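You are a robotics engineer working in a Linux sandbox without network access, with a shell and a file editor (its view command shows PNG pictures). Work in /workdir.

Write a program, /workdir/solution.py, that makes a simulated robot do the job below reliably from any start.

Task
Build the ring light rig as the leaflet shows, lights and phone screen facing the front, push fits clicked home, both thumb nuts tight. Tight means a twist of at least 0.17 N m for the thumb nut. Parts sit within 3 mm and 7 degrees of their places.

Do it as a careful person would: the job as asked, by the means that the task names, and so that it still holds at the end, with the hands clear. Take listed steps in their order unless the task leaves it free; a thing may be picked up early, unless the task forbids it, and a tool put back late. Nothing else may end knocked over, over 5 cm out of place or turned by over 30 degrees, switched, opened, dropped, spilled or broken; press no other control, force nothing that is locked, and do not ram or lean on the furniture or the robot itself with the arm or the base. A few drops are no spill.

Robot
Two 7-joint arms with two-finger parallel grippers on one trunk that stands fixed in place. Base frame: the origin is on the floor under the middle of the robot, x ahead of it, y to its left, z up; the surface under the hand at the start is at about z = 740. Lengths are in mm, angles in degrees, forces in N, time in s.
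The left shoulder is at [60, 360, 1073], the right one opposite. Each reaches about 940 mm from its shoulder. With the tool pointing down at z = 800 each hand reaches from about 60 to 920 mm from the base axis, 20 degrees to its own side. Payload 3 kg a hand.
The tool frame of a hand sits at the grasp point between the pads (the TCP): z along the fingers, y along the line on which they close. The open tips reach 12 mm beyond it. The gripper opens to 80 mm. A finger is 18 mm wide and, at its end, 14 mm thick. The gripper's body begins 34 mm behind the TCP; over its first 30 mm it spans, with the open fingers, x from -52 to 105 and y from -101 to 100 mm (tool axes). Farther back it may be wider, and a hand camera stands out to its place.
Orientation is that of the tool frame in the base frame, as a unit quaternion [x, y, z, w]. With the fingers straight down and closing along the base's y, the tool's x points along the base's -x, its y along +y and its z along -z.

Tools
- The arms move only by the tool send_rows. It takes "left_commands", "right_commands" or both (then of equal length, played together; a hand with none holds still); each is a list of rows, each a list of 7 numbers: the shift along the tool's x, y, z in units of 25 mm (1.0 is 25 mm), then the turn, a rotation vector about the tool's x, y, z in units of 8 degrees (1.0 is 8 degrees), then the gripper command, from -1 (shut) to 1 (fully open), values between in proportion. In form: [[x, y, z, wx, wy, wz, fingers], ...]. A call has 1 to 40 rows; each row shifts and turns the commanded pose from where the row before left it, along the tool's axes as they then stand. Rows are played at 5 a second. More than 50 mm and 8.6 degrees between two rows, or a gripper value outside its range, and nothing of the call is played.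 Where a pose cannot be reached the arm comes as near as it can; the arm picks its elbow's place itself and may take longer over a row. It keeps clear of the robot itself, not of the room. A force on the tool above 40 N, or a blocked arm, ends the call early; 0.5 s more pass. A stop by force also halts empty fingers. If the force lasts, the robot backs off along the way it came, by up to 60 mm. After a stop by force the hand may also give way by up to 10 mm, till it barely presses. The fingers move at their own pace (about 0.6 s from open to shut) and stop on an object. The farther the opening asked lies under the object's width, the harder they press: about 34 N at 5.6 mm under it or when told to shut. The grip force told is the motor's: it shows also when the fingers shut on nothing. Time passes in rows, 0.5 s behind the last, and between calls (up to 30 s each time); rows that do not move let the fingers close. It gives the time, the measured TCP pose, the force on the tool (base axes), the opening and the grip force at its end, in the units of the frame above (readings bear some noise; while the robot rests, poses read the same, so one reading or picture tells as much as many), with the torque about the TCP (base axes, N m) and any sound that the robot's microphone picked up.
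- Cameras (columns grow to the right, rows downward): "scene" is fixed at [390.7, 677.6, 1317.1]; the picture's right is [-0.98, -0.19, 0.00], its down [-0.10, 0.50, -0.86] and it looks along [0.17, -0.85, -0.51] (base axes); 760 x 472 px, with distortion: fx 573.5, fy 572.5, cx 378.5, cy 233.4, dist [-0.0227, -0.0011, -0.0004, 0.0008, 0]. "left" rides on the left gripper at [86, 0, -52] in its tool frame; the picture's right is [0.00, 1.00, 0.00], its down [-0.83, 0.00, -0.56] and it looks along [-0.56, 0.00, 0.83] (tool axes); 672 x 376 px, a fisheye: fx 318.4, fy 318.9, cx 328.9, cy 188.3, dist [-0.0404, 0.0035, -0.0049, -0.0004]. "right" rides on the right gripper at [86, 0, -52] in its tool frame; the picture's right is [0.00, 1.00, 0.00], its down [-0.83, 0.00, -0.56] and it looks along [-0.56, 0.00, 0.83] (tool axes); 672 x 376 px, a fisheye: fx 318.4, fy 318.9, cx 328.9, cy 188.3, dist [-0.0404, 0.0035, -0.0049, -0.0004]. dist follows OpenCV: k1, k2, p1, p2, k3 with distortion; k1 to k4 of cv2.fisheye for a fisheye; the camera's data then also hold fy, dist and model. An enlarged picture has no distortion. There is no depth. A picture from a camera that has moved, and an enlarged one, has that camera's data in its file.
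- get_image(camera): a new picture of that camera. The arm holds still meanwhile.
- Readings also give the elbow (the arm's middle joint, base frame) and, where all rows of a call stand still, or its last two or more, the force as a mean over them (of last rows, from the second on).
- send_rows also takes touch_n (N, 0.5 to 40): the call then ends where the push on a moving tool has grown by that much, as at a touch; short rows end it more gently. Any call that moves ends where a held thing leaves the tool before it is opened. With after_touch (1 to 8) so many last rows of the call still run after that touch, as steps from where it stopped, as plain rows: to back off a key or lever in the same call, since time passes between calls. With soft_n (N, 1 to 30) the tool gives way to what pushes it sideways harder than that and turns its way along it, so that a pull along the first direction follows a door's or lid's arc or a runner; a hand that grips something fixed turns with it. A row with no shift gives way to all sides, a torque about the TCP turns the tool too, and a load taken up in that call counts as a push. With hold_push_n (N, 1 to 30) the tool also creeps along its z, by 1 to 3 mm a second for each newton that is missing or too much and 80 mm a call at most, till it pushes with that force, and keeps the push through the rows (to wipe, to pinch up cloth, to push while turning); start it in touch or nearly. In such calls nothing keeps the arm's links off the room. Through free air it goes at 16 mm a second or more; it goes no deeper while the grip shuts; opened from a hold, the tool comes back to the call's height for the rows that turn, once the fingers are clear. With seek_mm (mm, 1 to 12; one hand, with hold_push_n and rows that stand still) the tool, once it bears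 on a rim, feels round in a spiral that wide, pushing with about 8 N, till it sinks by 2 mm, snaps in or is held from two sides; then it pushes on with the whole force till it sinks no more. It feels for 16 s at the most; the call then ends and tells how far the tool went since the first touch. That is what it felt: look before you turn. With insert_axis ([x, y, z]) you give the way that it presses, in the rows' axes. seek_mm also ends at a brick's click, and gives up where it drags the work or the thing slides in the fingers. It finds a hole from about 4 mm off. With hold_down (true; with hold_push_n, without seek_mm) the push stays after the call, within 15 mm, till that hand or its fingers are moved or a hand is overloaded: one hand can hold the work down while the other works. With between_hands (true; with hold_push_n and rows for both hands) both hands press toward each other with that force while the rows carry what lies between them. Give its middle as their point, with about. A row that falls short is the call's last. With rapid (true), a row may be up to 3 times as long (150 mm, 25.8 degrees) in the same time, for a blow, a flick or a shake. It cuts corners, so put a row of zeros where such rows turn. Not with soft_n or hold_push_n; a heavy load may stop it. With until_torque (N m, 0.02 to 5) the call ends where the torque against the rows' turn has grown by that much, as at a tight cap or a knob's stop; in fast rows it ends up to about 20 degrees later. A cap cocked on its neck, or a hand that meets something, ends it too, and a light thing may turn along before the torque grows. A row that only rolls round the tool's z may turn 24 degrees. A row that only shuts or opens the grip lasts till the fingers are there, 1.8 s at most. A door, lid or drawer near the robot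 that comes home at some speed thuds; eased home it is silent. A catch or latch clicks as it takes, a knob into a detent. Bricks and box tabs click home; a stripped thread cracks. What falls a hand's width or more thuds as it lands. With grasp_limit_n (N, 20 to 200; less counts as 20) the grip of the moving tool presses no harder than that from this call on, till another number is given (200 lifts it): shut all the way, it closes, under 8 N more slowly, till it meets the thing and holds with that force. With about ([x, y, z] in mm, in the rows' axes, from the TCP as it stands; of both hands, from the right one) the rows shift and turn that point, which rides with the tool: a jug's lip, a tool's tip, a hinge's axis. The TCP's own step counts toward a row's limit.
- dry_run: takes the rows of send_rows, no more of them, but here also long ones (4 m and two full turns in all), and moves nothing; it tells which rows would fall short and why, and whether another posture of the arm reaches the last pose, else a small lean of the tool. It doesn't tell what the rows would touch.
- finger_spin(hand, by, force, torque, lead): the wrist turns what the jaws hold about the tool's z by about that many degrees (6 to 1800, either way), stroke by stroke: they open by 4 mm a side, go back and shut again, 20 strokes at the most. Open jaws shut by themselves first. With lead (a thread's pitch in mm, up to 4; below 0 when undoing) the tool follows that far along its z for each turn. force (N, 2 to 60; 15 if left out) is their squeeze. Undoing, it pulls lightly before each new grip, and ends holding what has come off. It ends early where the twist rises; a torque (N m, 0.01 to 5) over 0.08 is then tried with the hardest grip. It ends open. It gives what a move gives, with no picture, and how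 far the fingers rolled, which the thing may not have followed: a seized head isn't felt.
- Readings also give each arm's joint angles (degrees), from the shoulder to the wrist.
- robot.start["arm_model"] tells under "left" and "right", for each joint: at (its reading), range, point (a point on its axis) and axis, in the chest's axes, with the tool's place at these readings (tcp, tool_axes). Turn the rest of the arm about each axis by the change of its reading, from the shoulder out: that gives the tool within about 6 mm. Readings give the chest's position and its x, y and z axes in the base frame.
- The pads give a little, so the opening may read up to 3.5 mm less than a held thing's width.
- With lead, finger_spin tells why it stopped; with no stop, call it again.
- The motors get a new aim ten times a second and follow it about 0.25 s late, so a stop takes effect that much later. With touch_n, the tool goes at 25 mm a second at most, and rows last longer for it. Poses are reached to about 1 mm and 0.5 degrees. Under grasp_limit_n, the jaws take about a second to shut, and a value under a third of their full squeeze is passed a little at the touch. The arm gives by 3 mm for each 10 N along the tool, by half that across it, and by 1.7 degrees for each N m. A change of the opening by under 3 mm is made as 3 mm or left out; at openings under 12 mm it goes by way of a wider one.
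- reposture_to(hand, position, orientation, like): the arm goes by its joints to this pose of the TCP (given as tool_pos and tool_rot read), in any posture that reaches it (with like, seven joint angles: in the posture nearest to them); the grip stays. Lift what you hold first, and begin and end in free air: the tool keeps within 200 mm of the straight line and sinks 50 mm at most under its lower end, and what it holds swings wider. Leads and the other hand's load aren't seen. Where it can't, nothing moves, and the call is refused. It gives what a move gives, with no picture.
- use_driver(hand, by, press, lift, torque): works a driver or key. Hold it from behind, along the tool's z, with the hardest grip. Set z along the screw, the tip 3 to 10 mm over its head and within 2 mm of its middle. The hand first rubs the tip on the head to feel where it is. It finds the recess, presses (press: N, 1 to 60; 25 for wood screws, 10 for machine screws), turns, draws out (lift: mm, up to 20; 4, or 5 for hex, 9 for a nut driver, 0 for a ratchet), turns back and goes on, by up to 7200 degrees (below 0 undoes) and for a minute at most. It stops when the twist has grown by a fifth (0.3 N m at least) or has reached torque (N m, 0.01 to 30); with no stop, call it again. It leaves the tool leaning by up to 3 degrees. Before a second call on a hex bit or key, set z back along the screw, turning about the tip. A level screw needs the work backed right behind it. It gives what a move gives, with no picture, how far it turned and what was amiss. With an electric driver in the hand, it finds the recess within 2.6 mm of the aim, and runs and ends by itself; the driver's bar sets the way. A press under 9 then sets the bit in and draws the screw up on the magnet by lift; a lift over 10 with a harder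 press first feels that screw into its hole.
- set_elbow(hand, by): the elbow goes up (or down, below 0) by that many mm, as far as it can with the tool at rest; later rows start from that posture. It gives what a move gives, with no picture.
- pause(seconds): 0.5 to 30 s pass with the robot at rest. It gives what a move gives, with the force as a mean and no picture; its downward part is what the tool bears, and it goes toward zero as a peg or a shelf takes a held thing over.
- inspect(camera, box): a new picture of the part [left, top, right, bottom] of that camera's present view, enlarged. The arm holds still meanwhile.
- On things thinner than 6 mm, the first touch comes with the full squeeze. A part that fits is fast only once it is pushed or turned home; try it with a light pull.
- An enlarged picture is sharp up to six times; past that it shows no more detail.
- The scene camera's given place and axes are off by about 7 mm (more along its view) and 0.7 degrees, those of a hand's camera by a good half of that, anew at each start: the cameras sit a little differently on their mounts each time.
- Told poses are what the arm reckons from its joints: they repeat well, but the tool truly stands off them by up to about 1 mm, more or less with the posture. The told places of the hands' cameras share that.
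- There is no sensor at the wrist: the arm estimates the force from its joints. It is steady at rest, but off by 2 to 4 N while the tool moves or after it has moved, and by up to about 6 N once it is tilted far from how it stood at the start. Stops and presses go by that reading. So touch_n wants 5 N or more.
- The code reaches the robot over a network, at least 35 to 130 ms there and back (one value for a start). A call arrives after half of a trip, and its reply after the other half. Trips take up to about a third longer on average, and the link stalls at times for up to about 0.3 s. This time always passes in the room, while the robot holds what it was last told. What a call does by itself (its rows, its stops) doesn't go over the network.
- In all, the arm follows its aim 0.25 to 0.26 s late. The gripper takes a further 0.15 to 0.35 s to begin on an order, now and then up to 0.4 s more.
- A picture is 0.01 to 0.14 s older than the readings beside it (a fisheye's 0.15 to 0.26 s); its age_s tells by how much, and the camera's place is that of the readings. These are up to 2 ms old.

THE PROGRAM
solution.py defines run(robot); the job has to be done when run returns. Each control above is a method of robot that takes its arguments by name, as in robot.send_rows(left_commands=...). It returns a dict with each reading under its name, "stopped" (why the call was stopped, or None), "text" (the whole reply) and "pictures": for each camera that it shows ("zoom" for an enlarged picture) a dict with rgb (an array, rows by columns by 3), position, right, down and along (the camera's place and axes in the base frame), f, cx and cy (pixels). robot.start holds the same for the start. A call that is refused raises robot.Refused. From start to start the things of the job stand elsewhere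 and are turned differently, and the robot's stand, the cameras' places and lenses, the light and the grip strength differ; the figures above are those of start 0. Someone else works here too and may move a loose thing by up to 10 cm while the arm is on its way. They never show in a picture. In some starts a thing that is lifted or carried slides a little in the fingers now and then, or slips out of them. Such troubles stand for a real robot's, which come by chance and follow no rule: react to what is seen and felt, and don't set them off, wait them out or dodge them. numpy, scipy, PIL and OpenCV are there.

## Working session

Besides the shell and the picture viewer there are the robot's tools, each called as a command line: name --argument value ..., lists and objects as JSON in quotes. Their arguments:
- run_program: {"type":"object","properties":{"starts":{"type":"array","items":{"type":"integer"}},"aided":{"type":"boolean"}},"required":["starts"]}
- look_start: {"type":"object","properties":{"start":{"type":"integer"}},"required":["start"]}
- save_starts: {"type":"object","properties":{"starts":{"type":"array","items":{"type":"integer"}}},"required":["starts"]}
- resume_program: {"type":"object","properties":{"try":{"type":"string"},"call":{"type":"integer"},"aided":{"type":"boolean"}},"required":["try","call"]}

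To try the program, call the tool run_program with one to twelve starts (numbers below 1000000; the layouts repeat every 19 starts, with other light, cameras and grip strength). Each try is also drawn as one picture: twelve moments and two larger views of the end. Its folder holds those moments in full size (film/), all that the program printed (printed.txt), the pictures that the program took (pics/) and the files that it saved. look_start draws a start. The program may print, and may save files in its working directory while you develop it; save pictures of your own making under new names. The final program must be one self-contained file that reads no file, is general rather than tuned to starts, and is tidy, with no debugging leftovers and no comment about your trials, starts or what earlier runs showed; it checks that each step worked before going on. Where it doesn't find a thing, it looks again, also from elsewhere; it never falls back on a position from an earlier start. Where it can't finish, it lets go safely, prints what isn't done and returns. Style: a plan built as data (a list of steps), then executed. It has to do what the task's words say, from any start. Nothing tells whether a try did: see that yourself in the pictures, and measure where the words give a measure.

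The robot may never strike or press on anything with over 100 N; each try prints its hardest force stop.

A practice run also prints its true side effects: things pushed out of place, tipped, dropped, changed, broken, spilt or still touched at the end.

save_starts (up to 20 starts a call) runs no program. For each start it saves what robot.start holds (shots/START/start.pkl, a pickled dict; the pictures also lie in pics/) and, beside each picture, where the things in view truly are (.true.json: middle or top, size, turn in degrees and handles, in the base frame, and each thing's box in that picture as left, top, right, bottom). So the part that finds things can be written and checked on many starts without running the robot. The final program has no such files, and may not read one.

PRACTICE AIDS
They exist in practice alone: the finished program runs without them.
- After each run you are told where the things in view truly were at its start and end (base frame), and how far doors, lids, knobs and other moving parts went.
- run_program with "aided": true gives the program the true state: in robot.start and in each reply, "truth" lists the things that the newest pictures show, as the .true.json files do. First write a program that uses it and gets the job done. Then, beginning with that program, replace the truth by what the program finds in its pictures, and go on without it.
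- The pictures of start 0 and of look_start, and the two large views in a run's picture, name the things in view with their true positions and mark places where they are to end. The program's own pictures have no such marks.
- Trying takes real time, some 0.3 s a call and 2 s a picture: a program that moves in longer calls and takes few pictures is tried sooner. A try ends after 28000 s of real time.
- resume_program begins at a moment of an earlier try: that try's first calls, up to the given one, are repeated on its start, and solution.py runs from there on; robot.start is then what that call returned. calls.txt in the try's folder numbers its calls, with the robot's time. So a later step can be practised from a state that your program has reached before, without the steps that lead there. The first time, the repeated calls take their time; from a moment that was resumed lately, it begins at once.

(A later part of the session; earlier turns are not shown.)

```bash
cd /workdir && wc -l src/*.py
```

```text
    31 src/00_header.py
   219 src/10_geometry.py
   178 src/20_parts.py
   174 src/30_views.py
   218 src/35_finding.py
   160 src/40_kinematics.py
   199 src/50_cell.py
   315 src/60_planning.py
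   206 src/65_looking.py
   420 src/70_skills.py
    72 src/80_plan.py
  2192 total
```

```bash
cd /workdir && cat src/00_header.py src/10_geometry.py src/20_parts.py
```

```text
"""Builds the ring light rig with two arms.

The hand cameras find the parts by colour and measure them by fitting their shapes to the pictures' edges.
Grasps, handovers and ways through the air are planned against everything that was found. PLAN, at the end
of this file, lists the leaflet's steps; run() carries them out, checks each one and repeats it if it failed.
"""

import copy
import itertools
from collections import namedtuple
from functools import cached_property

import cv2
import numpy as np
from scipy.sparse.csgraph import dijkstra
from scipy.spatial import ConvexHull
from scipy.spatial.distance import cdist
from scipy.spatial.transform import Rotation

TABLE = 740.0
SIDES = ("left", "right")


class Trouble(Exception):
    """Something did not go as planned; the step can be tried again."""


class Refusal(Trouble):
    """The robot has refused a call."""


# ---------------------------------------------------------------------------------------------
# Geometry: poses are 4 x 4 matrices, lengths are in mm, angles in degrees
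# ---------------------------------------------------------------------------------------------

X, Y, Z = np.eye(3)


def unit(v):
    v = np.asarray(v, float)
    return v / np.maximum(np.linalg.norm(v, axis=-1, keepdims=True), 1e-12)


def pose(position=(0, 0, 0), rotation=np.eye(3)):
    T = np.eye(4)
    T[:3, :3], T[:3, 3] = rotation, position
    return T


def shift(x=0.0, y=0.0, z=0.0):
    return pose((x, y, z))


def turn(axis, degrees=1.0):
    return pose(rotation=cv2.Rodrigues(np.radians(degrees) * np.asarray(axis, float))[0])


inverse = np.linalg.inv


def apply(T, points):
    """Points moved by a pose, or by each of a stack of poses."""
    moved = np.asarray(points) @ np.swapaxes(T[..., :3, :3], -1, -2)
    return moved + (T[..., None, :3, 3] if np.ndim(points) > 1 else T[..., :3, 3])


def axes(z, y):
    """The rotation with this z axis whose y axis is nearest to y."""
    z = unit(z)
    y = unit(y - z * np.dot(y, z))
    return np.column_stack([np.cross(y, z), y, z])


def from_twist(v):
    """The pose of a shift (mm) and a rotation vector (degrees)."""
    return pose(v[:3], turn(v[3:])[:3, :3])


def rotation_vectors(R):
    """The rotation vectors (radians) of many rotations that fall short of a half turn."""
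    skew = (R - R.transpose(0, 2, 1))[:, [2, 0, 1], [1, 2, 0]] / 2
    return unit(skew) * np.arctan2(np.linalg.norm(skew, axis=1), (np.trace(R, axis1=1, axis2=2) - 1) / 2)[:, None]


def to_twist(T):
    return np.r_[T[:3, 3], Rotation.from_matrix(T[:3, :3]).as_rotvec(degrees=True)]


def apart(A, B):
    """The distance and the angle between two poses."""
    v = to_twist(inverse(A) @ B)
    return np.linalg.norm(v[:3]), np.linalg.norm(v[3:])


def angle_between(a, b):
    return np.degrees(np.arccos(np.clip(np.dot(unit(a), unit(b)), -1, 1)))


def align(a, b):
    """The least turn that takes direction a to direction b."""
    axis = np.cross(unit(a), unit(b))
    if np.linalg.norm(axis) < 1e-9:
        axis = np.cross(a, X if abs(unit(a)[0]) < 0.9 else Y)
    return turn(unit(axis), angle_between(a, b))


class Solid:
    """A convex body, lofted through rings that have equally many points."""

    def __init__(self, rings, colour, crease=35):
        rings = np.asarray(rings, float)
        levels, n = rings.shape[:2]
        self.points, self.colour = rings.reshape(-1, 3), colour
        index = lambda i, j: i * n + j % n
        self.faces = [[index(i, j), index(i, j + 1), index(i + 1, j + 1), index(i + 1, j)]
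                      for i in range(levels - 1) for j in range(n)]
        self.faces += [list(range(n)), list(range((levels - 1) * n, levels * n))]
        middle, planes = self.points.mean(0), []
        for face in self.faces:
            corners = self.points[face]
            normal = unit(np.cross(corners, np.roll(corners, -1, 0)).sum(0))
            normal *= np.sign(normal @ (corners.mean(0) - middle))
            planes.append(np.r_[normal, -(self.points @ normal).max()])
        self.planes = np.array(planes)
        cap = len(self.faces) - 2
        self.edges = [(index(i, j), index(i, j + 1), index(i - 1, j) if i else cap,
                       index(i, j) if i < levels - 1 else cap + 1) for i in range(levels) for j in range(n)]
        self.edges += [(index(i, j), index(i + 1, j), index(i, j - 1), index(i, j))
                       for i in range(levels - 1) for j in range(n)]
        self.crease = np.cos(np.radians(crease))


def outline(half_x, half_y, radius=0.0, steps=1):
    """A rectangle about the origin, its corners rounded."""
    points = []
    for k, (sx, sy) in enumerate([(1, 1), (-1, 1), (-1, -1), (1, -1)]):
        for a in np.radians(90 * k + np.linspace(0, 90, steps + 1)) if radius else [0]:
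            points.append([sx * (half_x - radius) + radius * np.cos(a), sy * (half_y - radius) + radius * np.sin(a)])
    return np.array(points)


def circle(radius, n=32):
    a = np.radians(360 / n * np.arange(n))
    return radius * np.column_stack([np.cos(a), np.sin(a)])


def level(points, z, x=0.0, y=0.0):
    return np.column_stack([points + (x, y), np.full(len(points), float(z))])


def box(xs, ys, zs, colour, bevel=0.0):
    x, y, half_x, half_y = np.mean(xs), np.mean(ys), np.ptp(xs) / 2, np.ptp(ys) / 2
    if not bevel:
        return Solid([level(outline(half_x, half_y), z, x, y) for z in zs], colour)
    rim, side = outline(half_x - bevel, half_y - bevel, 0.1), outline(half_x, half_y, bevel)
    rings = [(rim, zs[0]), (side, zs[0] + bevel), (side, zs[1] - bevel), (rim, zs[1])]
    return Solid([level(ring, z, x, y) for ring, z in rings], colour, crease=70)


def peg(half, zs, colour, x=0.0, y=0.0):
    rings = [(half, zs[0]), (half, zs[1] - 2), (half - 1.5, zs[1])]
    return Solid([level(outline(h, h), z, x, y) for h, z in rings], colour)


def lathe(profile, colour, x=0.0, y=0.0, n=32, crease=35):
    return Solid([level(circle(r, n), z, x, y) for r, z in profile], colour, crease)


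def upright(points, y):
    """Points of the x-z plane at this y."""
    return np.column_stack([points[:, 0], np.full(len(points), float(y)), points[:, 1]])


class Shape:
    """A rigid thing: convex solids, and marks (closed lines on its faces, with the face's normal)."""

    def __init__(self, solids, marks=(), step=2.0):
        self.solids = solids
        self.points = np.vstack([s.points for s in solids])
        self.low, self.high = self.points.min(0), self.points.max(0)
        self.middle = (self.low + self.high) / 2
        self.radius = np.linalg.norm(self.points - self.middle, axis=1).max()
        self.planes = np.vstack([s.planes for s in solids])
        self.first = np.cumsum([0] + [len(s.planes) for s in solids])[:-1]
        lines = [(s.points[i], s.points[j], s.planes[a, :3], s.planes[b, :3], s.planes[a, :3] @ s.planes[b, :3] < s.crease, k)
                 for k, s in enumerate(solids) for i, j, a, b in s.edges]
        lines += [(p, q, normal, normal, True, -1) for loop, normal in marks for p, q in zip(loop, np.roll(loop, -1, 0))]
        start, end, normal_a, normal_b, sharp, owner = (np.array(column) for column in zip(*lines))
        length = np.linalg.norm(end - start, axis=1)
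        count = np.where(length < 0.15 * step, 0, np.ceil(length / step)).astype(int)
        line = np.repeat(np.arange(len(count)), count)
        along = np.concatenate([(np.arange(c) + 0.5) / max(c, 1) for c in count])
        at = start[line] + along[:, None] * (end - start)[line]
        keep = owner[line] < 0
        keep[~keep] = self._exposed(at[~keep], normal_a[line][~keep], normal_b[line][~keep], owner[line][~keep])
        line = line[keep]
        self.edge, self.share = at[keep], length[line] / count[line] / step
        self.tangent, self.sharp = unit(end - start)[line], sharp[line]
        self.normal_a, self.normal_b = normal_a[line], normal_b[line]
        self.spacing = 1.5 * step
        self._cover(self.spacing)

    def _exposed(self, at, normal_a, normal_b, owner):
        """Edge points that do not lie on a joint between two solids of one colour."""
        colours = np.array([s.colour for s in self.solids])
        alike = colours[owner][:, None] == colours
        inward_a = unit(normal_a * np.sum(normal_a * normal_b, 1, keepdims=True) - normal_b)
        inward_b = unit(normal_b * np.sum(normal_a * normal_b, 1, keepdims=True) - normal_a)
        covered_a = self.depths(at + 0.05 * normal_a + 0.2 * inward_a) < 0
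        covered_b = self.depths(at + 0.05 * normal_b + 0.2 * inward_b) < 0
        later = owner[:, None] < np.arange(len(colours))
        return ~((covered_a | covered_b) & (alike | later)).any(1) & ~(covered_a.any(1) & covered_b.any(1))

    def _cover(self, step):
        """Spreads points evenly over the outer surface."""
        skin, normals, colours, count = [], [], [], 0.0
        for solid in self.solids:
            for face, plane in zip(solid.faces, solid.planes):
                a = solid.points[face].mean(0)
                for b, c in zip(solid.points[face], np.roll(solid.points[face], -1, 0)):
                    new = count + np.linalg.norm(np.cross(b - a, c - a)) / 2 / step ** 2
                    for k in range(int(count), int(new)):
                        u, v = k * 0.754877666 % 1, k * 0.569840291 % 1
                        u, v = (u, v) if u + v < 1 else (1 - u, 1 - v)
                        skin.append(a + u * (b - a) + v * (c - a))
                        normals.append(plane[:3])
                        colours.append(solid.colour)
                    count = new
        skin, normals = np.array(skin), np.array(normals)
        outer = self.distance(skin + 0.01 * normals) > 0
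        self.skin, self.skin_normal, self.skin_colour = skin[outer], normals[outer], np.array(colours)[outer]

    def depths(self, points):
        return np.maximum.reduceat(points @ self.planes[:, :3].T + self.planes[:, 3], self.first, axis=1)

    def distance(self, points):
        """A lower bound of the points' distance from the shape; negative inside."""
        return self.depths(points).min(1)

    def hides(self, points, eye):
        """Whether the shape stands between each point and the eye."""
        near = points @ self.planes[:, :3].T + self.planes[:, 3]
        slope = self.planes[:, :3] @ eye + self.planes[:, 3] - near
        slope[np.abs(slope) < 1e-9] = 1e-9
        cut = -near / slope
        enter = np.maximum.reduceat(np.where(slope < 0, cut, 0), self.first, axis=1)
        leave = np.minimum.reduceat(np.where(slope > 0, cut, 1), self.first, axis=1)
        return (np.maximum(enter, 0) < np.minimum(leave, 1)).any(1)


# ---------------------------------------------------------------------------------------------
# The parts. Each has its own frame: z up and the front toward -y, as it sits in the finished rig
# ---------------------------------------------------------------------------------------------

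Pinch = namedtuple("Pinch", "centre across width cost", defaults=[0.0])
Grasps = namedtuple("Grasps", "poses widths costs")


class Kind:
    """What is known of a kind of thing: its shape, into how many equal turns about z it is symmetric,
    where the fingers may pinch it, and a hull to keep clear of."""

    def __init__(self, shape, turns=1, pinches=(), hull=None, rests=None, yaws=range(0, 360, 15), soft=False, light=True):
        self.shape, self.hull, self.pinches, self.yaws = shape, hull or shape, pinches, yaws
        self.symmetry = np.array([turn(Z, 360 * k / turns) for k in range(turns)])
        self.round = turns > 4
        self.weight_at, self.soft, self.light = shape.skin.mean(0), soft, light
        if rests is not None:
            self.rests = rests

    def twin(self, T, near):
        """Of the poses that its symmetry makes the same as T, the one that is turned most like `near`."""
        twins = T @ self.symmetry
        return twins[np.argmax(np.sum(twins[:, :3, :3] * near[:3, :3], (1, 2)))]

    @cached_property
    def rests(self):
        """The poses in which it can lie still on the plane z = 0."""
        hull, found = ConvexHull(self.shape.points), []
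        for plane in hull.equations[np.argsort(-(hull.equations[:, :3] @ self.weight_at + hull.equations[:, 3]))]:
            alike = lambda d: (abs(angle_between(d, Z) - angle_between(plane[:3], Z)) if self.round else
                               min(angle_between(S[:3, :3] @ d, plane[:3]) for S in self.symmetry)) < 12
            down = np.array([0, np.hypot(*plane[:2]), plane[2]]) if self.round else plane[:3]
            T = shift(z=-plane[3]) @ align(down, -Z)
            points, weight = apply(T, self.shape.points), apply(T, self.weight_at)
            foot = ConvexHull(points[points[:, 2] < 0.6, :2]).equations
            inset = -np.max(foot[:, :2] @ weight[:2] + foot[:, 2])
            if inset > (0 if self.round else 0.1 * weight[2]) and not any(alike(d) for d, _ in found):
                found.append((plane[:3], T))
        return [T for _, T in found]

    @cached_property
    def grasps(self):
        """Tool poses in the thing's frame (but for its symmetry) in which the hand is clear of it."""
        found = []
        for pinch in self.pinches:
            across = unit(pinch.across)
            first = unit(np.cross(across, np.cross(Z if abs(across[2]) < 0.99 else X, across)))
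            for lean, side, back in itertools.product(range(0, 360, 15), (1, -1), (0, 3, 6, 9)):
                T = pose(pinch.centre, axes(turn(across, lean)[:3, :3] @ first, side * across)) @ shift(z=-back)
                found.append((T, pinch.width, pinch.cost + 0.1 * back))
        grasps = Grasps(*map(np.array, zip(*found)))
        centres, radii = hand_balls(grasps.poses, np.minimum(grasps.widths + 8, 80))
        return pick_out(grasps, clearance(centres, radii, [(self.hull, np.eye(4))], 2) > 0.5)

    @cached_property
    def outer_points(self):
        """A few hundred points that stand for it when it is carried."""
        corners = np.unique(np.round(self.hull.points / 3), axis=0, return_index=True)[1]
        return np.vstack([self.hull.points[corners], self.hull.skin[::max(1, len(self.hull.skin) // 250)]])


def pick_out(table, rows):
    """These rows of a tuple of equally long arrays."""
    return type(table)(*(column[rows] for column in table))


def square_mark(half, z, facing):
    return level(outline(half, half), z), facing * Z


def round_mark(radius, z, facing, x=0.0):
    return level(circle(radius), z, x), facing * Z


def base():
    slab = Solid([level(outline(90 - inset, 70 - inset, 24.5 - inset, 4), z) for inset, z in
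                  [(1.5, 0), (0, 1.5), (0, 18.5), (1.5, 20)]], "black", crease=70)
    text = box((-40, 40), (-61, -43), (20, 20.02), "print")
    shape = Shape([slab, peg(8, (20, 42), "steel", y=10), text], step=4)
    return Kind(shape, rests=[np.eye(4)], light=False, pinches=[Pinch((0, 10, 34), X, 16), Pinch((0, 10, 34), Y, 16)])


def column():
    shape = Shape([box((-12, 12), (-12, 12), (0, 90), "steel"), peg(7, (90, 124), "steel")], [square_mark(9, 0, -1)])
    return Kind(shape, turns=4, pinches=[
        Pinch((0, 0, 105), X, 14), Pinch((0, 0, 74), X, 24, 0.2), Pinch((0, 0, 45), X, 24, 0.4)])


def bar():
    solids = [box((-145, 145), (-18, 18), (0, 12), "grey"), box((-14, 14), (-66, -18), (0, 12), "grey"),
              peg(7, (12, 30), "steel", y=-52)]
    solids += [lathe([(2.7, 12), (2.7, 31)], "steel", x=x, n=12) for x in (-70, 70)]
    solids += [box((95 * s, 145 * s), (15 * t, 18 * t), (12, 16), "grey") for s in (-1, 1) for t in (-1, 1)]
    pinches = [Pinch((s * x, 0, 7), Y, 36, cost) for s in (-1, 1) for x, cost in [(28, 0), (48, 0.5), (110, 3)]]
    return Kind(Shape(solids, [square_mark(7.3, 12, 1), square_mark(7.3, 0, -1)], step=3),
                pinches=pinches + [Pinch((0, -33, 7), X, 28, 0.6), Pinch((0, 8, 6), Z, 12, 3)])


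def holder():
    shape = Shape([box((-75, 14), (-14, 14), (0, 6), "red"), lathe([(15.2, 6), (15.2, 32)], "red", x=-56)],
                  [square_mark(3.55, 6, 1), square_mark(3.55, 0, -1), round_mark(11.6, 32, 1, -56)])
    return Kind(shape, pinches=[
        Pinch((-56, 0, 19), Y, 30), Pinch((-56, 0, 20), X, 30, 0.5), Pinch((-18, 0, 4), Y, 28, 2), Pinch((-14, 0, 3), Z, 6, 1), Pinch((-56, 0, 16), Z, 32, 1)])


def fill_light():
    solids = [box((-14, 74.5), (-14, 14), (0, 6), "black"), box((35.5, 81.5), (-13, 13), (6, 52), "black", 1.6),
              box((37.5, 79.5), (-13.1, -13), (8.5, 49), "print")]
    return Kind(Shape(solids, [square_mark(3.55, 6, 1), square_mark(3.55, 0, -1)]), pinches=[
        Pinch((50, 0, 36), Y, 26), Pinch((68, 0, 36), Y, 26, 0.4), Pinch((58.5, 0, 32), X, 46, 0.8),
        Pinch((56, 0, 26), Z, 52, 1), Pinch((14, 0, 3), Z, 6, 1.5)])


def thumb_nut():
    shape = Shape([lathe([(9, 0), (9, 4)], "yellow", n=12), lathe([(13.3, 4), (13.3, 16)], "yellow")],
                  [round_mark(3.3, 16, 1), round_mark(3.3, 0, -1)])
    return Kind(shape, turns=12, pinches=[Pinch((0, 0, 12), X, 25), Pinch((7, 0, 8), Z, 16, 1)])


def microphone():
    shape = Shape([lathe([(9.7, 0), (10.9, 1.2), (10.9, 46)], "black", crease=60),
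                   lathe([(10.9, 46), (10.9, 68), (8.5, 71)], "steel", crease=70)])
    return Kind(shape, turns=12, pinches=[
        Pinch((0, 0, 52), X, 22), Pinch((0, 0, 43), X, 22, 0.1), Pinch((0, 0, 15), X, 22, 0.5),
        Pinch((0, 0, 35.5), Z, 71, 2)])


def foam():
    shape = Shape([lathe([(18.9, 0), (18.9, 26), (18.2, 34), (15, 40), (10.5, 44), (4, 46)], "yellow", crease=70)],
                  [round_mark(13, 0, -1)])
    return Kind(shape, turns=12, soft=True, pinches=[Pinch((0, 0, 22), X, 38), Pinch((0, 0, 14), X, 38, 0.3)])


def ring_light():
    def band(n, layers):
        spokes = circle(1, n)
        pieces = [np.array([a * 53.2, a * 79.3, b * 79.3, b * 53.2]) + (0, 105.7) for a, b in zip(spokes, np.roll(spokes, 1, 0))]
        return [Solid([upright(piece, y) for y in ys], colour) for piece in pieces for ys, colour in layers]

    stem = box((-12, 12), (-12, 12), (0, 32), "black")
    shape = Shape([stem] + band(32, [((-4, 12), "black"), ((-12, -4), "white")]), [square_mark(8.4, 0, -1)], step=4)
    pinches = []
    for spoke in circle(1, 12):
        outward = np.array([spoke[0], 0, spoke[1]])
        centre = 66 * outward + (0, 0, 105.7)
        pinches += [Pinch(centre, across, width, abs(centre[0]) / 40 + centre[2] / 300) for across, width in [(outward, 26), (Y, 24)]]
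    return Kind(shape, pinches=pinches, hull=Shape([stem] + band(16, [((-12, 12), "black")]), step=4))


def cradle():
    shape = Shape([box((-14, 14), (-14, 14), (0, 20), "blue"), box((-39.5, 39.5), (-9, 9), (20, 54), "blue")],
                  [square_mark(8.4, 0, -1), (level(outline(36.5, 6), 54), Z)])
    return Kind(shape, turns=2, pinches=[
        Pinch((0, -3, 7), X, 28), Pinch((0, 3, 7), X, 28), Pinch((0, 0, 10), Y, 28, 0.3), Pinch((0, 0, 40), Y, 18),
        Pinch((27, 0, 40), Y, 18, 0.8), Pinch((27, 0, 37), Z, 34, 1)])


def phone():
    solids = [box((-35, 35), (-4.5, 4.5), (0, 142), "pink", 2), box((-32, 32), (-4.6, -4.5), (3.5, 138), "black")]
    kind = Kind(Shape(solids, [(upright(circle(3, 12) + (0, 133), -4.7), -Y)], step=3), pinches=[
        Pinch((0, 0, 128), Y, 9), Pinch((0, 0, 120), X, 70, 0.5), Pinch((0, 0, 85), X, 70, 0.5), Pinch((0, 0, 14), Y, 9, 1),
        Pinch((22, 0, 85), Y, 9, 1), Pinch((-22, 0, 85), Y, 9, 1)])
    kind.rests = [shift(z=12), shift(z=4.5) @ turn(X, -90), shift(z=4.5) @ turn(X, 90)]
    return kind


def phone_rest():
    return Kind(Shape([box((-50, 50), (-30, 30), (0, 12), "wood"), box((-44, 44), (-13, 13), (12, 30), "wood")], step=3), rests=[np.eye(4)])


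def leaflet():
    prism = lambda side, colour: Solid([[(x, y, z) for y, z in side] for x in (-210, 210)], colour)
    sheet, stand = [(-96, 0), (-95, 0), (57, 265), (56, 265)], [(-95, 0), (96, 0), (57, 265)]
    return Kind(Shape([prism(sheet, "paper")], step=8), rests=[np.eye(4)], yaws=range(-135, -44, 15),
                hull=Shape([prism(sheet, "paper"), prism(stand, "paper")], step=20))
```

```bash
cd /workdir && cat src/70_skills.py | head -420
```

```text
# ---------------------------------------------------------------------------------------------
# Fetching and laying down
# ---------------------------------------------------------------------------------------------

TOUCH, LIGHT, FIRM, HARD = 8.0, (14,), (16, 23, 31), (16, 23, 31, 36)
FROM_ABOVE = turn(X, 180)


def close_in(arm, thing, grasp, width):
    """Moves the open fingers around a thing and shuts them; draws back if that fails."""
    goal, hover = thing.pose @ grasp, arm.tool
    arm.move(goal @ shift(z=-40), goal, touch_n=TOUCH)
    try:
        if apart(arm.tool, goal)[0] > 3:
            raise Trouble(f"the fingers met something on the way to the {thing.name}")
        arm.take(thing, grasp, width)
    except Trouble:
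        arm.move(hover)
        raise


def pick(cell, task):
    """Lifts a task's thing by a grasp from which it can get to its goal; gives the arm that holds it."""
    thing = task.thing
    for _ in range(5):
        cost, arm, hold = route(cell, task)
        if arm is None:
            raise Trouble(f"no hand can get at the {thing.name}")
        trace(f"route {arm.side} {cost:.1f} grasp {hold.grasp[:3, 3].round()} {hold.grasp[:3, 2].round(1)} w{hold.width}")  # dev
        thing.pose = hold.place
        travel(arm, hold.place @ hold.grasp @ shift(z=-PICKING.back), hold.q)
        arm.grip(hold.width + PICKING.spare)
        if not locate(arm, thing):
            continue
        try:
            close_in(arm, thing, hold.grasp, hold.width)
        except Trouble as trouble:
            print(trouble)
            if locate(arm, thing):
                thing.bad_grasps.append(thing.pose @ hold.grasp)
            continue
        arm.glide(shift(z=PICKING.rise) @ arm.tool, step=10)
        return arm
    raise Trouble(f"the {thing.name} could not be picked up")


def hand_over(giver, task):
    """Passes the load to the other hand, in a grasp by which that can put it at its goal, if there is a way to."""
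    taker, thing, cell = giver.other, giver.load, giver.cell
    wanted = best_per_grasp(puts(taker, task, thing.kind.grasps))
    meeting = thing.kind.light and exchange(giver, thing, giver.grasp, giver.held_width, wanted)
    if meeting:
        travel(giver, meeting.at @ giver.grasp, meeting.giver_q)
        travel(taker, thing.pose @ meeting.grasp @ shift(z=-70), meeting.taker_q)
        taker.grip(meeting.width + 14)
        views = both_look(cell, around(thing))
        results = [fit([guess], views, cell.shapes([thing])) for guess in [in_fingers(giver, 4), *slides(giver, views)]]
        (thing.pose,), _, _ = max(results, key=lambda result: result.support[0])
        trace_look(cell, views, [thing], [thing.pose], f"handover {[r.support.round(2) for r in results]}")  # dev
        before, giver.grasp = giver.grasp, inverse(thing.pose) @ giver.tool
        if max(apart(before, giver.grasp)) > 5:
            raise Trouble(f"the {thing.name} has slid in the fingers")
        close_in(taker, thing, meeting.grasp, meeting.width)
        let_go(giver, Sweep(10, 0, 70))


def bring(cell, task):
    """Gets a task's thing above its goal, into a hand that can put it there; gives that arm and the exact goal."""
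    for _ in range(3):
        arm = cell.holder(task.thing) or pick(cell, task)
        if arm.sure and not len(puts(arm, task).cost):
            hand_over(arm, task)
            arm = cell.holder(task.thing)
        ends = puts(arm, task)
        if arm.sure and len(ends.cost):
            best = np.argmin(ends.cost + np.linalg.norm(ends.q - arm.joints, axis=1) / 200)
            travel(arm, shift(z=task.sweep.rise) @ ends.place[best] @ arm.grasp, ends.q[best])
            return arm, ends.place[best]
        put_aside(arm, task)
    raise Trouble(f"no hand can get the {task.thing.name} to its place")


def let_go(arm, sweep):
    arm.release(arm.held_width + sweep.spare + (6 if arm.load.kind.soft else 2))
    arm.glide(arm.tool @ shift(z=-sweep.back), step=12)


def lay_down(arm, place):
    """Lowers the load from just above a place on the table until it stands, and lets go."""
    thing = arm.load
    if not arm.move(shift(z=10) @ place @ arm.grasp, step=8, touch_n=TOUCH):
        arm.move(shift(z=-10) @ place @ arm.grasp, step=1.5, touch_n=TOUCH)
    thing.pose = levelled(thing.pose, place, thing.kind.shape.middle)
    let_go(arm, LAYING)
    locate(arm, thing)


def put_aside(arm, task=None):
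    """Lays the load on a free spot of the table; with a task, so that it can best be taken anew for that.
    If the grasp allows none of the poses in which it rests, it is set down as it hangs."""
    thing, cell, held, choices = arm.load, arm.cell, arm.load.pose, []
    lowest = lambda T: apply(T, thing.kind.shape.points)[:, 2].min()
    hanging = FROM_ABOVE @ inverse(arm.grasp)
    hanging = shift(z=-min(lowest(hanging), -15)) @ hanging
    wish = (cell.table[0, 0] + 150, 0.4 * arm.model.shoulder[1])
    for rest, yaw in itertools.product([rest for rest in thing.kind.rests if lowest(rest) < 1] + [hanging], range(0, 360, 45)):
        turned = turn(Z, yaw) @ rest
        twins = (turned @ thing.kind.symmetry @ arm.grasp)[:, 2]
        if np.any((twins[:, 2] < -0.2) & (np.abs(twins[:, 1]) < 0.3)) and (not choices or task and rest is not hanging):
            spots = free_spots(cell, thing, turned[None], wish)[:200:8, None] @ thing.kind.symmetry
            ends = holds(arm, thing, spots.reshape(-1, 4, 4), present_grasp(arm), LAYING, lenient=rest is hanging)
            if len(ends.cost):
                thing.pose = ends.place[0]
                choices.append((ends.cost[0] + (route(cell, task).cost if task else 0), pick_out(ends, 0)))
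                thing.pose = held
    if not choices:
        raise Trouble(f"there is no place to lay the {thing.name} down")
    end = min(choices, key=lambda choice: choice[0])[1]
    travel(arm, shift(z=LAYING.rise) @ end.place @ arm.grasp, end.q)
    lay_down(arm, end.place)


# ---------------------------------------------------------------------------------------------
# Building
# ---------------------------------------------------------------------------------------------

PITCH, THREAD, STROKE, TIGHT = 1.0, 6.0, 80, 0.25
HOME, BAR_THICKNESS = 2.0, 12.0
SPINNING = Sweep(spare=16, rise=0, back=60, rolls=tuple(np.linspace(-STROKE / 2, STROKE / 2, 5)))
MOUNTING, PRESSING = Sweep(spare=10, rise=30, back=60), Sweep(spare=0, rise=40, back=0)
CLAMPING = Sweep(spare=11, rise=0, back=60)


def task_of(cell, step):
    sweep = MOUNTING._replace(rise=MOUNTING.rise + step.depth)
    return Task(cell.things[step.part], cell.things[step.host].pose @ shift(*step.seat), sweep)


def building_cost(cell, place, limit):
    """The cost of all later steps, were the base to stand at this place."""
    poses, total = {thing: thing.pose for thing in cell.things.values()}, 0.0
    cell.things["base"].pose = place
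    for step in PLAN:
        if step.host and total < limit:
            task = task_of(cell, step)
            total += min(route(cell, task).cost, 100) ** 1.5
            task.thing.pose = task.goal
            later_holds = {screw_on: spinning_holds, clamp_on: clamping_holds}.get(step.skill)
            if later_holds and not later_holds(cell, task.thing):
                total += 1000
    for thing, T in poses.items():
        thing.pose = T
    return total


def stand(cell, step):
    """Stands the base where all parts can be brought to it, with its front toward the robot."""
    base, tried = cell.things[step.part], []
    turned = np.array([turn(Z, yaw - 90) for yaw in (0, -15, 15, -30, 30)])
    best, least = None, np.inf
    for place in [base.pose, *free_spots(cell, base, turned, (cell.table[0, 0] + 200, -130))]:
        if len(tried) < 14 and not any(apart(place, other)[0] + 2 * apart(place, other)[1] < 65 for other in tried):
            cost = ((place[1, 3] + 120) / 80) ** 2 + (angle_between(place[:3, 1], X) / 30) ** 2 + 5 * bool(tried)
            cost += building_cost(cell, place, least - cost)
            trace(f"base at {to_twist(place)[[0, 1, 5]].round()}: {cost:.1f}")  # dev
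            if cost < least and (not tried or route(cell, Task(base, place, LAYING)).cost < LAYING_ANEW):
                best, least = place, cost
            tried.append(place)
    if best is not base.pose or cell.holder(base):
        lay_down(*bring(cell, Task(base, best, LAYING)))
    base.mounted = True


def offset(part, seat):
    """The twist by which a part is off a seat."""
    twist = to_twist(inverse(part.kind.twin(seat, part.pose)) @ part.pose)
    return twist * (1, 1, 1, 1, 1, not part.kind.round)


def steer(arm, goal):
    """Moves to a goal nearby, and once more if the readings at rest show the tool beside it."""
    for _ in range(2):
        stopped = arm.move(goal, step=8, swing=3, touch_n=TOUCH)
        arm.cell.rest()
        if stopped or apart(arm.tool, goal)[0] < 0.6:
            break


def line_up(arm, step):
    """Measures and steers until the load hangs right over its peg, stud or socket; gives its seat as it is now."""
    part, host, planned = arm.load, arm.cell.things[step.host], arm.grasp
    for gap, reach in ((6, 7), (2.5, 4), (2.5, 3), (2.5, 3)):
        focus = apply(host.pose, np.add(step.seat, (0, 0, step.depth)))
        seat = part.kind.twin(measure(arm, host, focus, reach) @ shift(*step.seat), part.pose)
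        off = offset(part, seat)
        trace(f"{part.name} off {off.round(1)}")  # dev
        if max(apart(planned, arm.grasp)) > 4 and not len(puts(arm, task_of(arm.cell, step)).cost):
            raise Trouble(f"the {part.name} has slid too far in the fingers")
        steer(arm, seat @ shift(z=step.depth + gap) @ arm.grasp)
        if gap < 6 and np.linalg.norm(off[:2]) < 1.2 and np.linalg.norm(off[3:]) < 2:
            break
    return seat


def push(arm, down, force):
    """Moves the tool on in this direction until it meets this force."""
    arm.move(shift(*(8 + force) * down) @ arm.tool, step=1.0, touch_n=force)


def lower(arm, step, seat, forces, short):
    """Lowers the load onto its host, and pushes with each of these forces in turn until it clicks or is no more
    than `short` above its seat. Tells whether it got past the rim; of a soft load only the cameras can tell."""
    part, cell, clicks = arm.load, arm.cell, arm.cell.clicks
    arm.move(seat @ shift(z=-15 if forces else short) @ arm.grasp, step=1.5, touch_n=TOUCH)
    if part.kind.soft:
        host = measure(arm, cell.things[step.host], seat[:3, 3], 7)
        trace(f"lowered {offset(part, host @ shift(*step.seat)).round(1)}")  # dev
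        return offset(part, host @ shift(*step.seat))[2] < step.depth - 12
    for force in forces:
        height = offset(part, seat)[2]
        trace(f"lowered {offset(part, seat).round(1)}")  # dev
        if height < short + 1.5 or cell.clicks > clicks or force > forces[0] and height > step.depth - 5:
            break
        push(arm, -seat[:3, 2], force)
    trace(f"pushed {offset(part, seat).round(1)}")  # dev
    return offset(part, seat)[2] < step.depth - 5


def insert(cell, step, forces, short):
    """Fetches a part and puts it on its host. If it only meets the rim, it is lifted, lined up anew and aimed a
    little nearer to the watching camera or farther from it, for that is the way in which pictures tell least."""
    task, host = task_of(cell, step), cell.things[step.host]
    arm, place = bring(cell, task)
    part, clicks = arm.load, cell.clicks
    watch(arm.other, apply(place, (0, 0, step.depth)), [part, host], sweep_poses(place @ arm.grasp, task.sweep))
    away = unit((place - arm.other.tool @ CAMERA)[:3, 3] * (1, 1, 0))
    for nudge in (0, -1.5, 1.5, 0):
        seat = shift(*nudge * away) @ line_up(arm, step)
        if nudge:
            steer(arm, shift(*nudge * away) @ arm.tool)
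        if lower(arm, step, seat, forces, short):
            let_go(arm, task.sweep)
            part.mounted, part.clicked = True, cell.clicks > clicks
            part.rocks = host.rocks or part is cell.things["cross bar"]
            return
        arm.glide(shift(z=step.depth + 10 - offset(part, seat)[2]) @ arm.tool, step=8)
    raise Trouble(f"the {part.name} does not go onto the {host.name}")


def height_on_host(cell, step):
    """Measures how far a part stands above its seat, and its pose. If it does not stand there, it counts as loose."""
    part, host = cell.things[step.part], cell.things[step.host]
    part.pose = seat = part.kind.twin(host.pose @ shift(*step.seat), part.pose)
    views = both_look(cell, around(part, 18)) + both_look(cell, None)
    for tilts in ([np.eye(4)], [turn(axis, angle) for axis in (X, Y) for angle in (-4, 0, 4)]):
        guesses = [Guess(part.kind.shape, seat @ shift(z=z) @ tilt, seat, np.array([2, 2, 4, 2, 2, 3.0]))
                   for z in range(0, 6 if part.clicked else step.depth, 5) for tilt in tilts]
        result = fit_on_rig(cell, views, part, guesses, host, 5)
        if result.support[0] > GOOD_SUPPORT:
            break
    part.pose = result.poses[0]
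    off = offset(part, result.poses[1] @ shift(*step.seat))
    trace(f"{part.name} sits {off.round(1)}")  # dev
    if not part.clicked and result.support[0] < SUPPORT:
        part.mounted, part.pose = False, None
        raise Trouble(f"the {part.name} is not on the {host.name}")
    if not part.clicked and (np.linalg.norm(off[:2]) > 4 or np.linalg.norm(off[3:]) > 7):
        part.mounted = False
        raise Trouble(f"the {part.name} sits askew")
    part.pose = host.pose @ shift(*step.seat) @ shift(z=off[2] * (off[2] > HOME)) @ turn(Z, np.clip(off[5], -4, 4))
    return off[2], result.poses[0]


def best_holds(cell, part, tools, width, sweep):
    """For each arm that can get at a mounted part with one of these tool poses: the cost, the arm and its hold."""
    best, grasps = [], Grasps(np.array(tools), np.full(len(tools), width), np.zeros(len(tools)))
    for arm in cell.arms:
        found = holds(arm, part, part.pose @ part.kind.symmetry, grasps, sweep)
        cost = found.cost + np.linalg.norm(found.q - arm.joints, axis=1) / 100
        best += [Route(cost.min(), arm, pick_out(found, cost.argmin()))] if len(cost) else []
    return sorted(best, key=lambda option: option.cost)


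def spinning_holds(cell, nut):
    return best_holds(cell, nut, [shift(z=20) @ FROM_ABOVE], 25, SPINNING)


def pressing_holds(cell, part):
    """The tips of the shut fingers lie on top of the part."""
    tools = [shift(z=part.kind.shape.high[2]) @ turn(Z, yaw) @ turn(Y, lean) @ FROM_ABOVE @ shift(z=-12)
             for yaw in range(0, 360, 30) for lean in (-30, -15, 0, 15, 30)]
    return best_holds(cell, part, tools, 0, PRESSING)


def clamping_holds(cell, part):
    """One finger lies on top of the part, and the other one under the cross bar."""
    top, underside = part.kind.shape.high[2], -BAR_THICKNESS
    tools = [turn(Z, yaw) @ pose((0, 0, (top + underside) / 2), axes(Y, up)) for yaw in range(-30, 31, 15) for up in (Z, -Z)]
    return best_holds(cell, part, tools, top - underside + 3, CLAMPING)


def hover_over(cell, part, options, sweep):
    """Takes one hand over a mounted part and the other one to where it can watch; gives the first and its hold."""
    if not options:
        raise Trouble(f"no hand can get at the {part.name}")
    _, arm, hold = options[0]
    tool = hold.place @ hold.grasp
    travel(arm, shift(z=sweep.rise) @ tool @ shift(z=-sweep.back), hold.q)
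    arm.grip(hold.width + sweep.spare)
    watch(arm.other, part.pose[:3, 3], [part], sweep_poses(tool, sweep))
    return arm, hold


def press(cell, step, forces=HARD):
    """Presses a part down with the tips of the shut fingers, with each of these forces in turn until it clicks."""
    part, clicks = cell.things[step.part], cell.clicks
    arm, hold = hover_over(cell, part, pressing_holds(cell, part), PRESSING)
    tool, hover = hold.place @ hold.grasp, arm.tool
    arm.move(shift(z=10) @ tool, step=8, touch_n=TOUCH)
    arm.move(shift(z=-20) @ tool, step=1.5, touch_n=TOUCH)
    for force in forces:
        if cell.clicks == clicks:
            push(arm, -Z, force)
    arm.glide(hover, step=8)
    arm.grip(60)
    part.clicked |= cell.clicks > clicks


def clamp(cell, step):
    """Squeezes a part onto the cross bar between the fingers, which puts no load on the rest of the rig."""
    part, clicks = cell.things[step.part], cell.clicks
    arm, hold = hover_over(cell, part, clamping_holds(cell, part), CLAMPING)
    height, seen = height_on_host(cell, step)
    tool, hover = part.kind.twin(seen, hold.place) @ shift(z=-height) @ hold.grasp, arm.tool
    if height < CLAMPING.spare - 4:
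        steer(arm, tool @ shift(z=-30))
        steer(arm, tool)
        if apart(arm.tool, tool)[0] < 2:
            arm.grip(0)
            arm.grip(0)
            arm.grip(80)
        arm.glide(tool @ shift(z=-30), hover, step=12)
    part.clicked |= cell.clicks > clicks


def secure(cell):
    """Presses the ring light home again if a load on the cross bar has levered it off its peg."""
    if cell.pops and cell.things["ring light"].mounted:
        cell.pops = 0
        press(cell, next(step for step in PLAN if step.part == "ring light"))


def set_on(cell, step, forces=LIGHT, short=0):
    """A part that only has to be put on; it is pressed lightly if it stays too high."""
    part = cell.things[step.part]
    if not part.mounted:
        insert(cell, step, forces, short)
    for last in (False, True):
        secure(cell)
        if height_on_host(cell, step)[0] < HOME:
            return
        if not last:
            press(cell, step, LIGHT)
    part.mounted = False
    raise Trouble(f"the {part.name} does not go all the way down")


def push_on(cell, step, forces=FIRM, short=-np.inf, means=(press,)):
    """A push fit. Until it has clicked and is down on its seat, these further means are used in turn."""
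    part = cell.things[step.part]
    if not part.mounted:
        insert(cell, step, forces, short)
    for further in (*means, None):
        secure(cell)
        if height_on_host(cell, step)[0] < HOME and part.clicked:
            return
        if further:
            further(cell, step)
    raise Trouble(f"the {part.name} has not clicked home")


def slip_on(cell, step):
    """A soft push fit, which the fingers hold too lightly to push it."""
    push_on(cell, step, forces=(), short=5)


def clamp_on(cell, step):
    """A push fit on the cross bar's short arm, where a push from above would lever the ring light off."""
    push_on(cell, step, forces=(), short=4, means=(clamp, press))


def ease_on(cell, step):
    """A part that is put on the cross bar's short arm without any push."""
    set_on(cell, step, forces=(), short=1)


def screw_on(cell, step):
    """A thumb nut: it is set on its stud, then spun down stroke by stroke until it is tight."""
    nut = cell.things[step.part]
    if not nut.mounted:
        insert(cell, step, LIGHT, short=THREAD)
    nut.pose = cell.things[step.host].pose @ shift(*step.seat)
    arm, hold = hover_over(cell, nut, spinning_holds(cell, nut), SPINNING)
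    height, seen = height_on_host(cell, step)
    first = pose(apply(seen, hold.grasp[:3, 3]), (hold.place @ hold.grasp)[:3, :3]) @ turn(Z, -STROKE / 2)
    hover, tight = arm.tool, False
    steer(arm, first @ shift(z=-25))
    steer(arm, first)
    for k in range(int((THREAD + 3) / PITCH * 360 / STROKE)):
        arm.move(first @ shift(z=min(k * STROKE / 360 * PITCH, height)), swing=23)
        stopped = cell.call("finger_spin", hand=arm.side, by=STROKE, lead=PITCH, torque=TIGHT)["stopped"]
        if stopped:
            tight = "torque asked" in stopped
            break
    arm.grip(arm.opening)
    arm.glide(arm.tool @ shift(z=-25), hover, step=12)
    if height_on_host(cell, step)[0] > HOME or not tight:
        raise Trouble(f"the {nut.name} is not tight yet")
```

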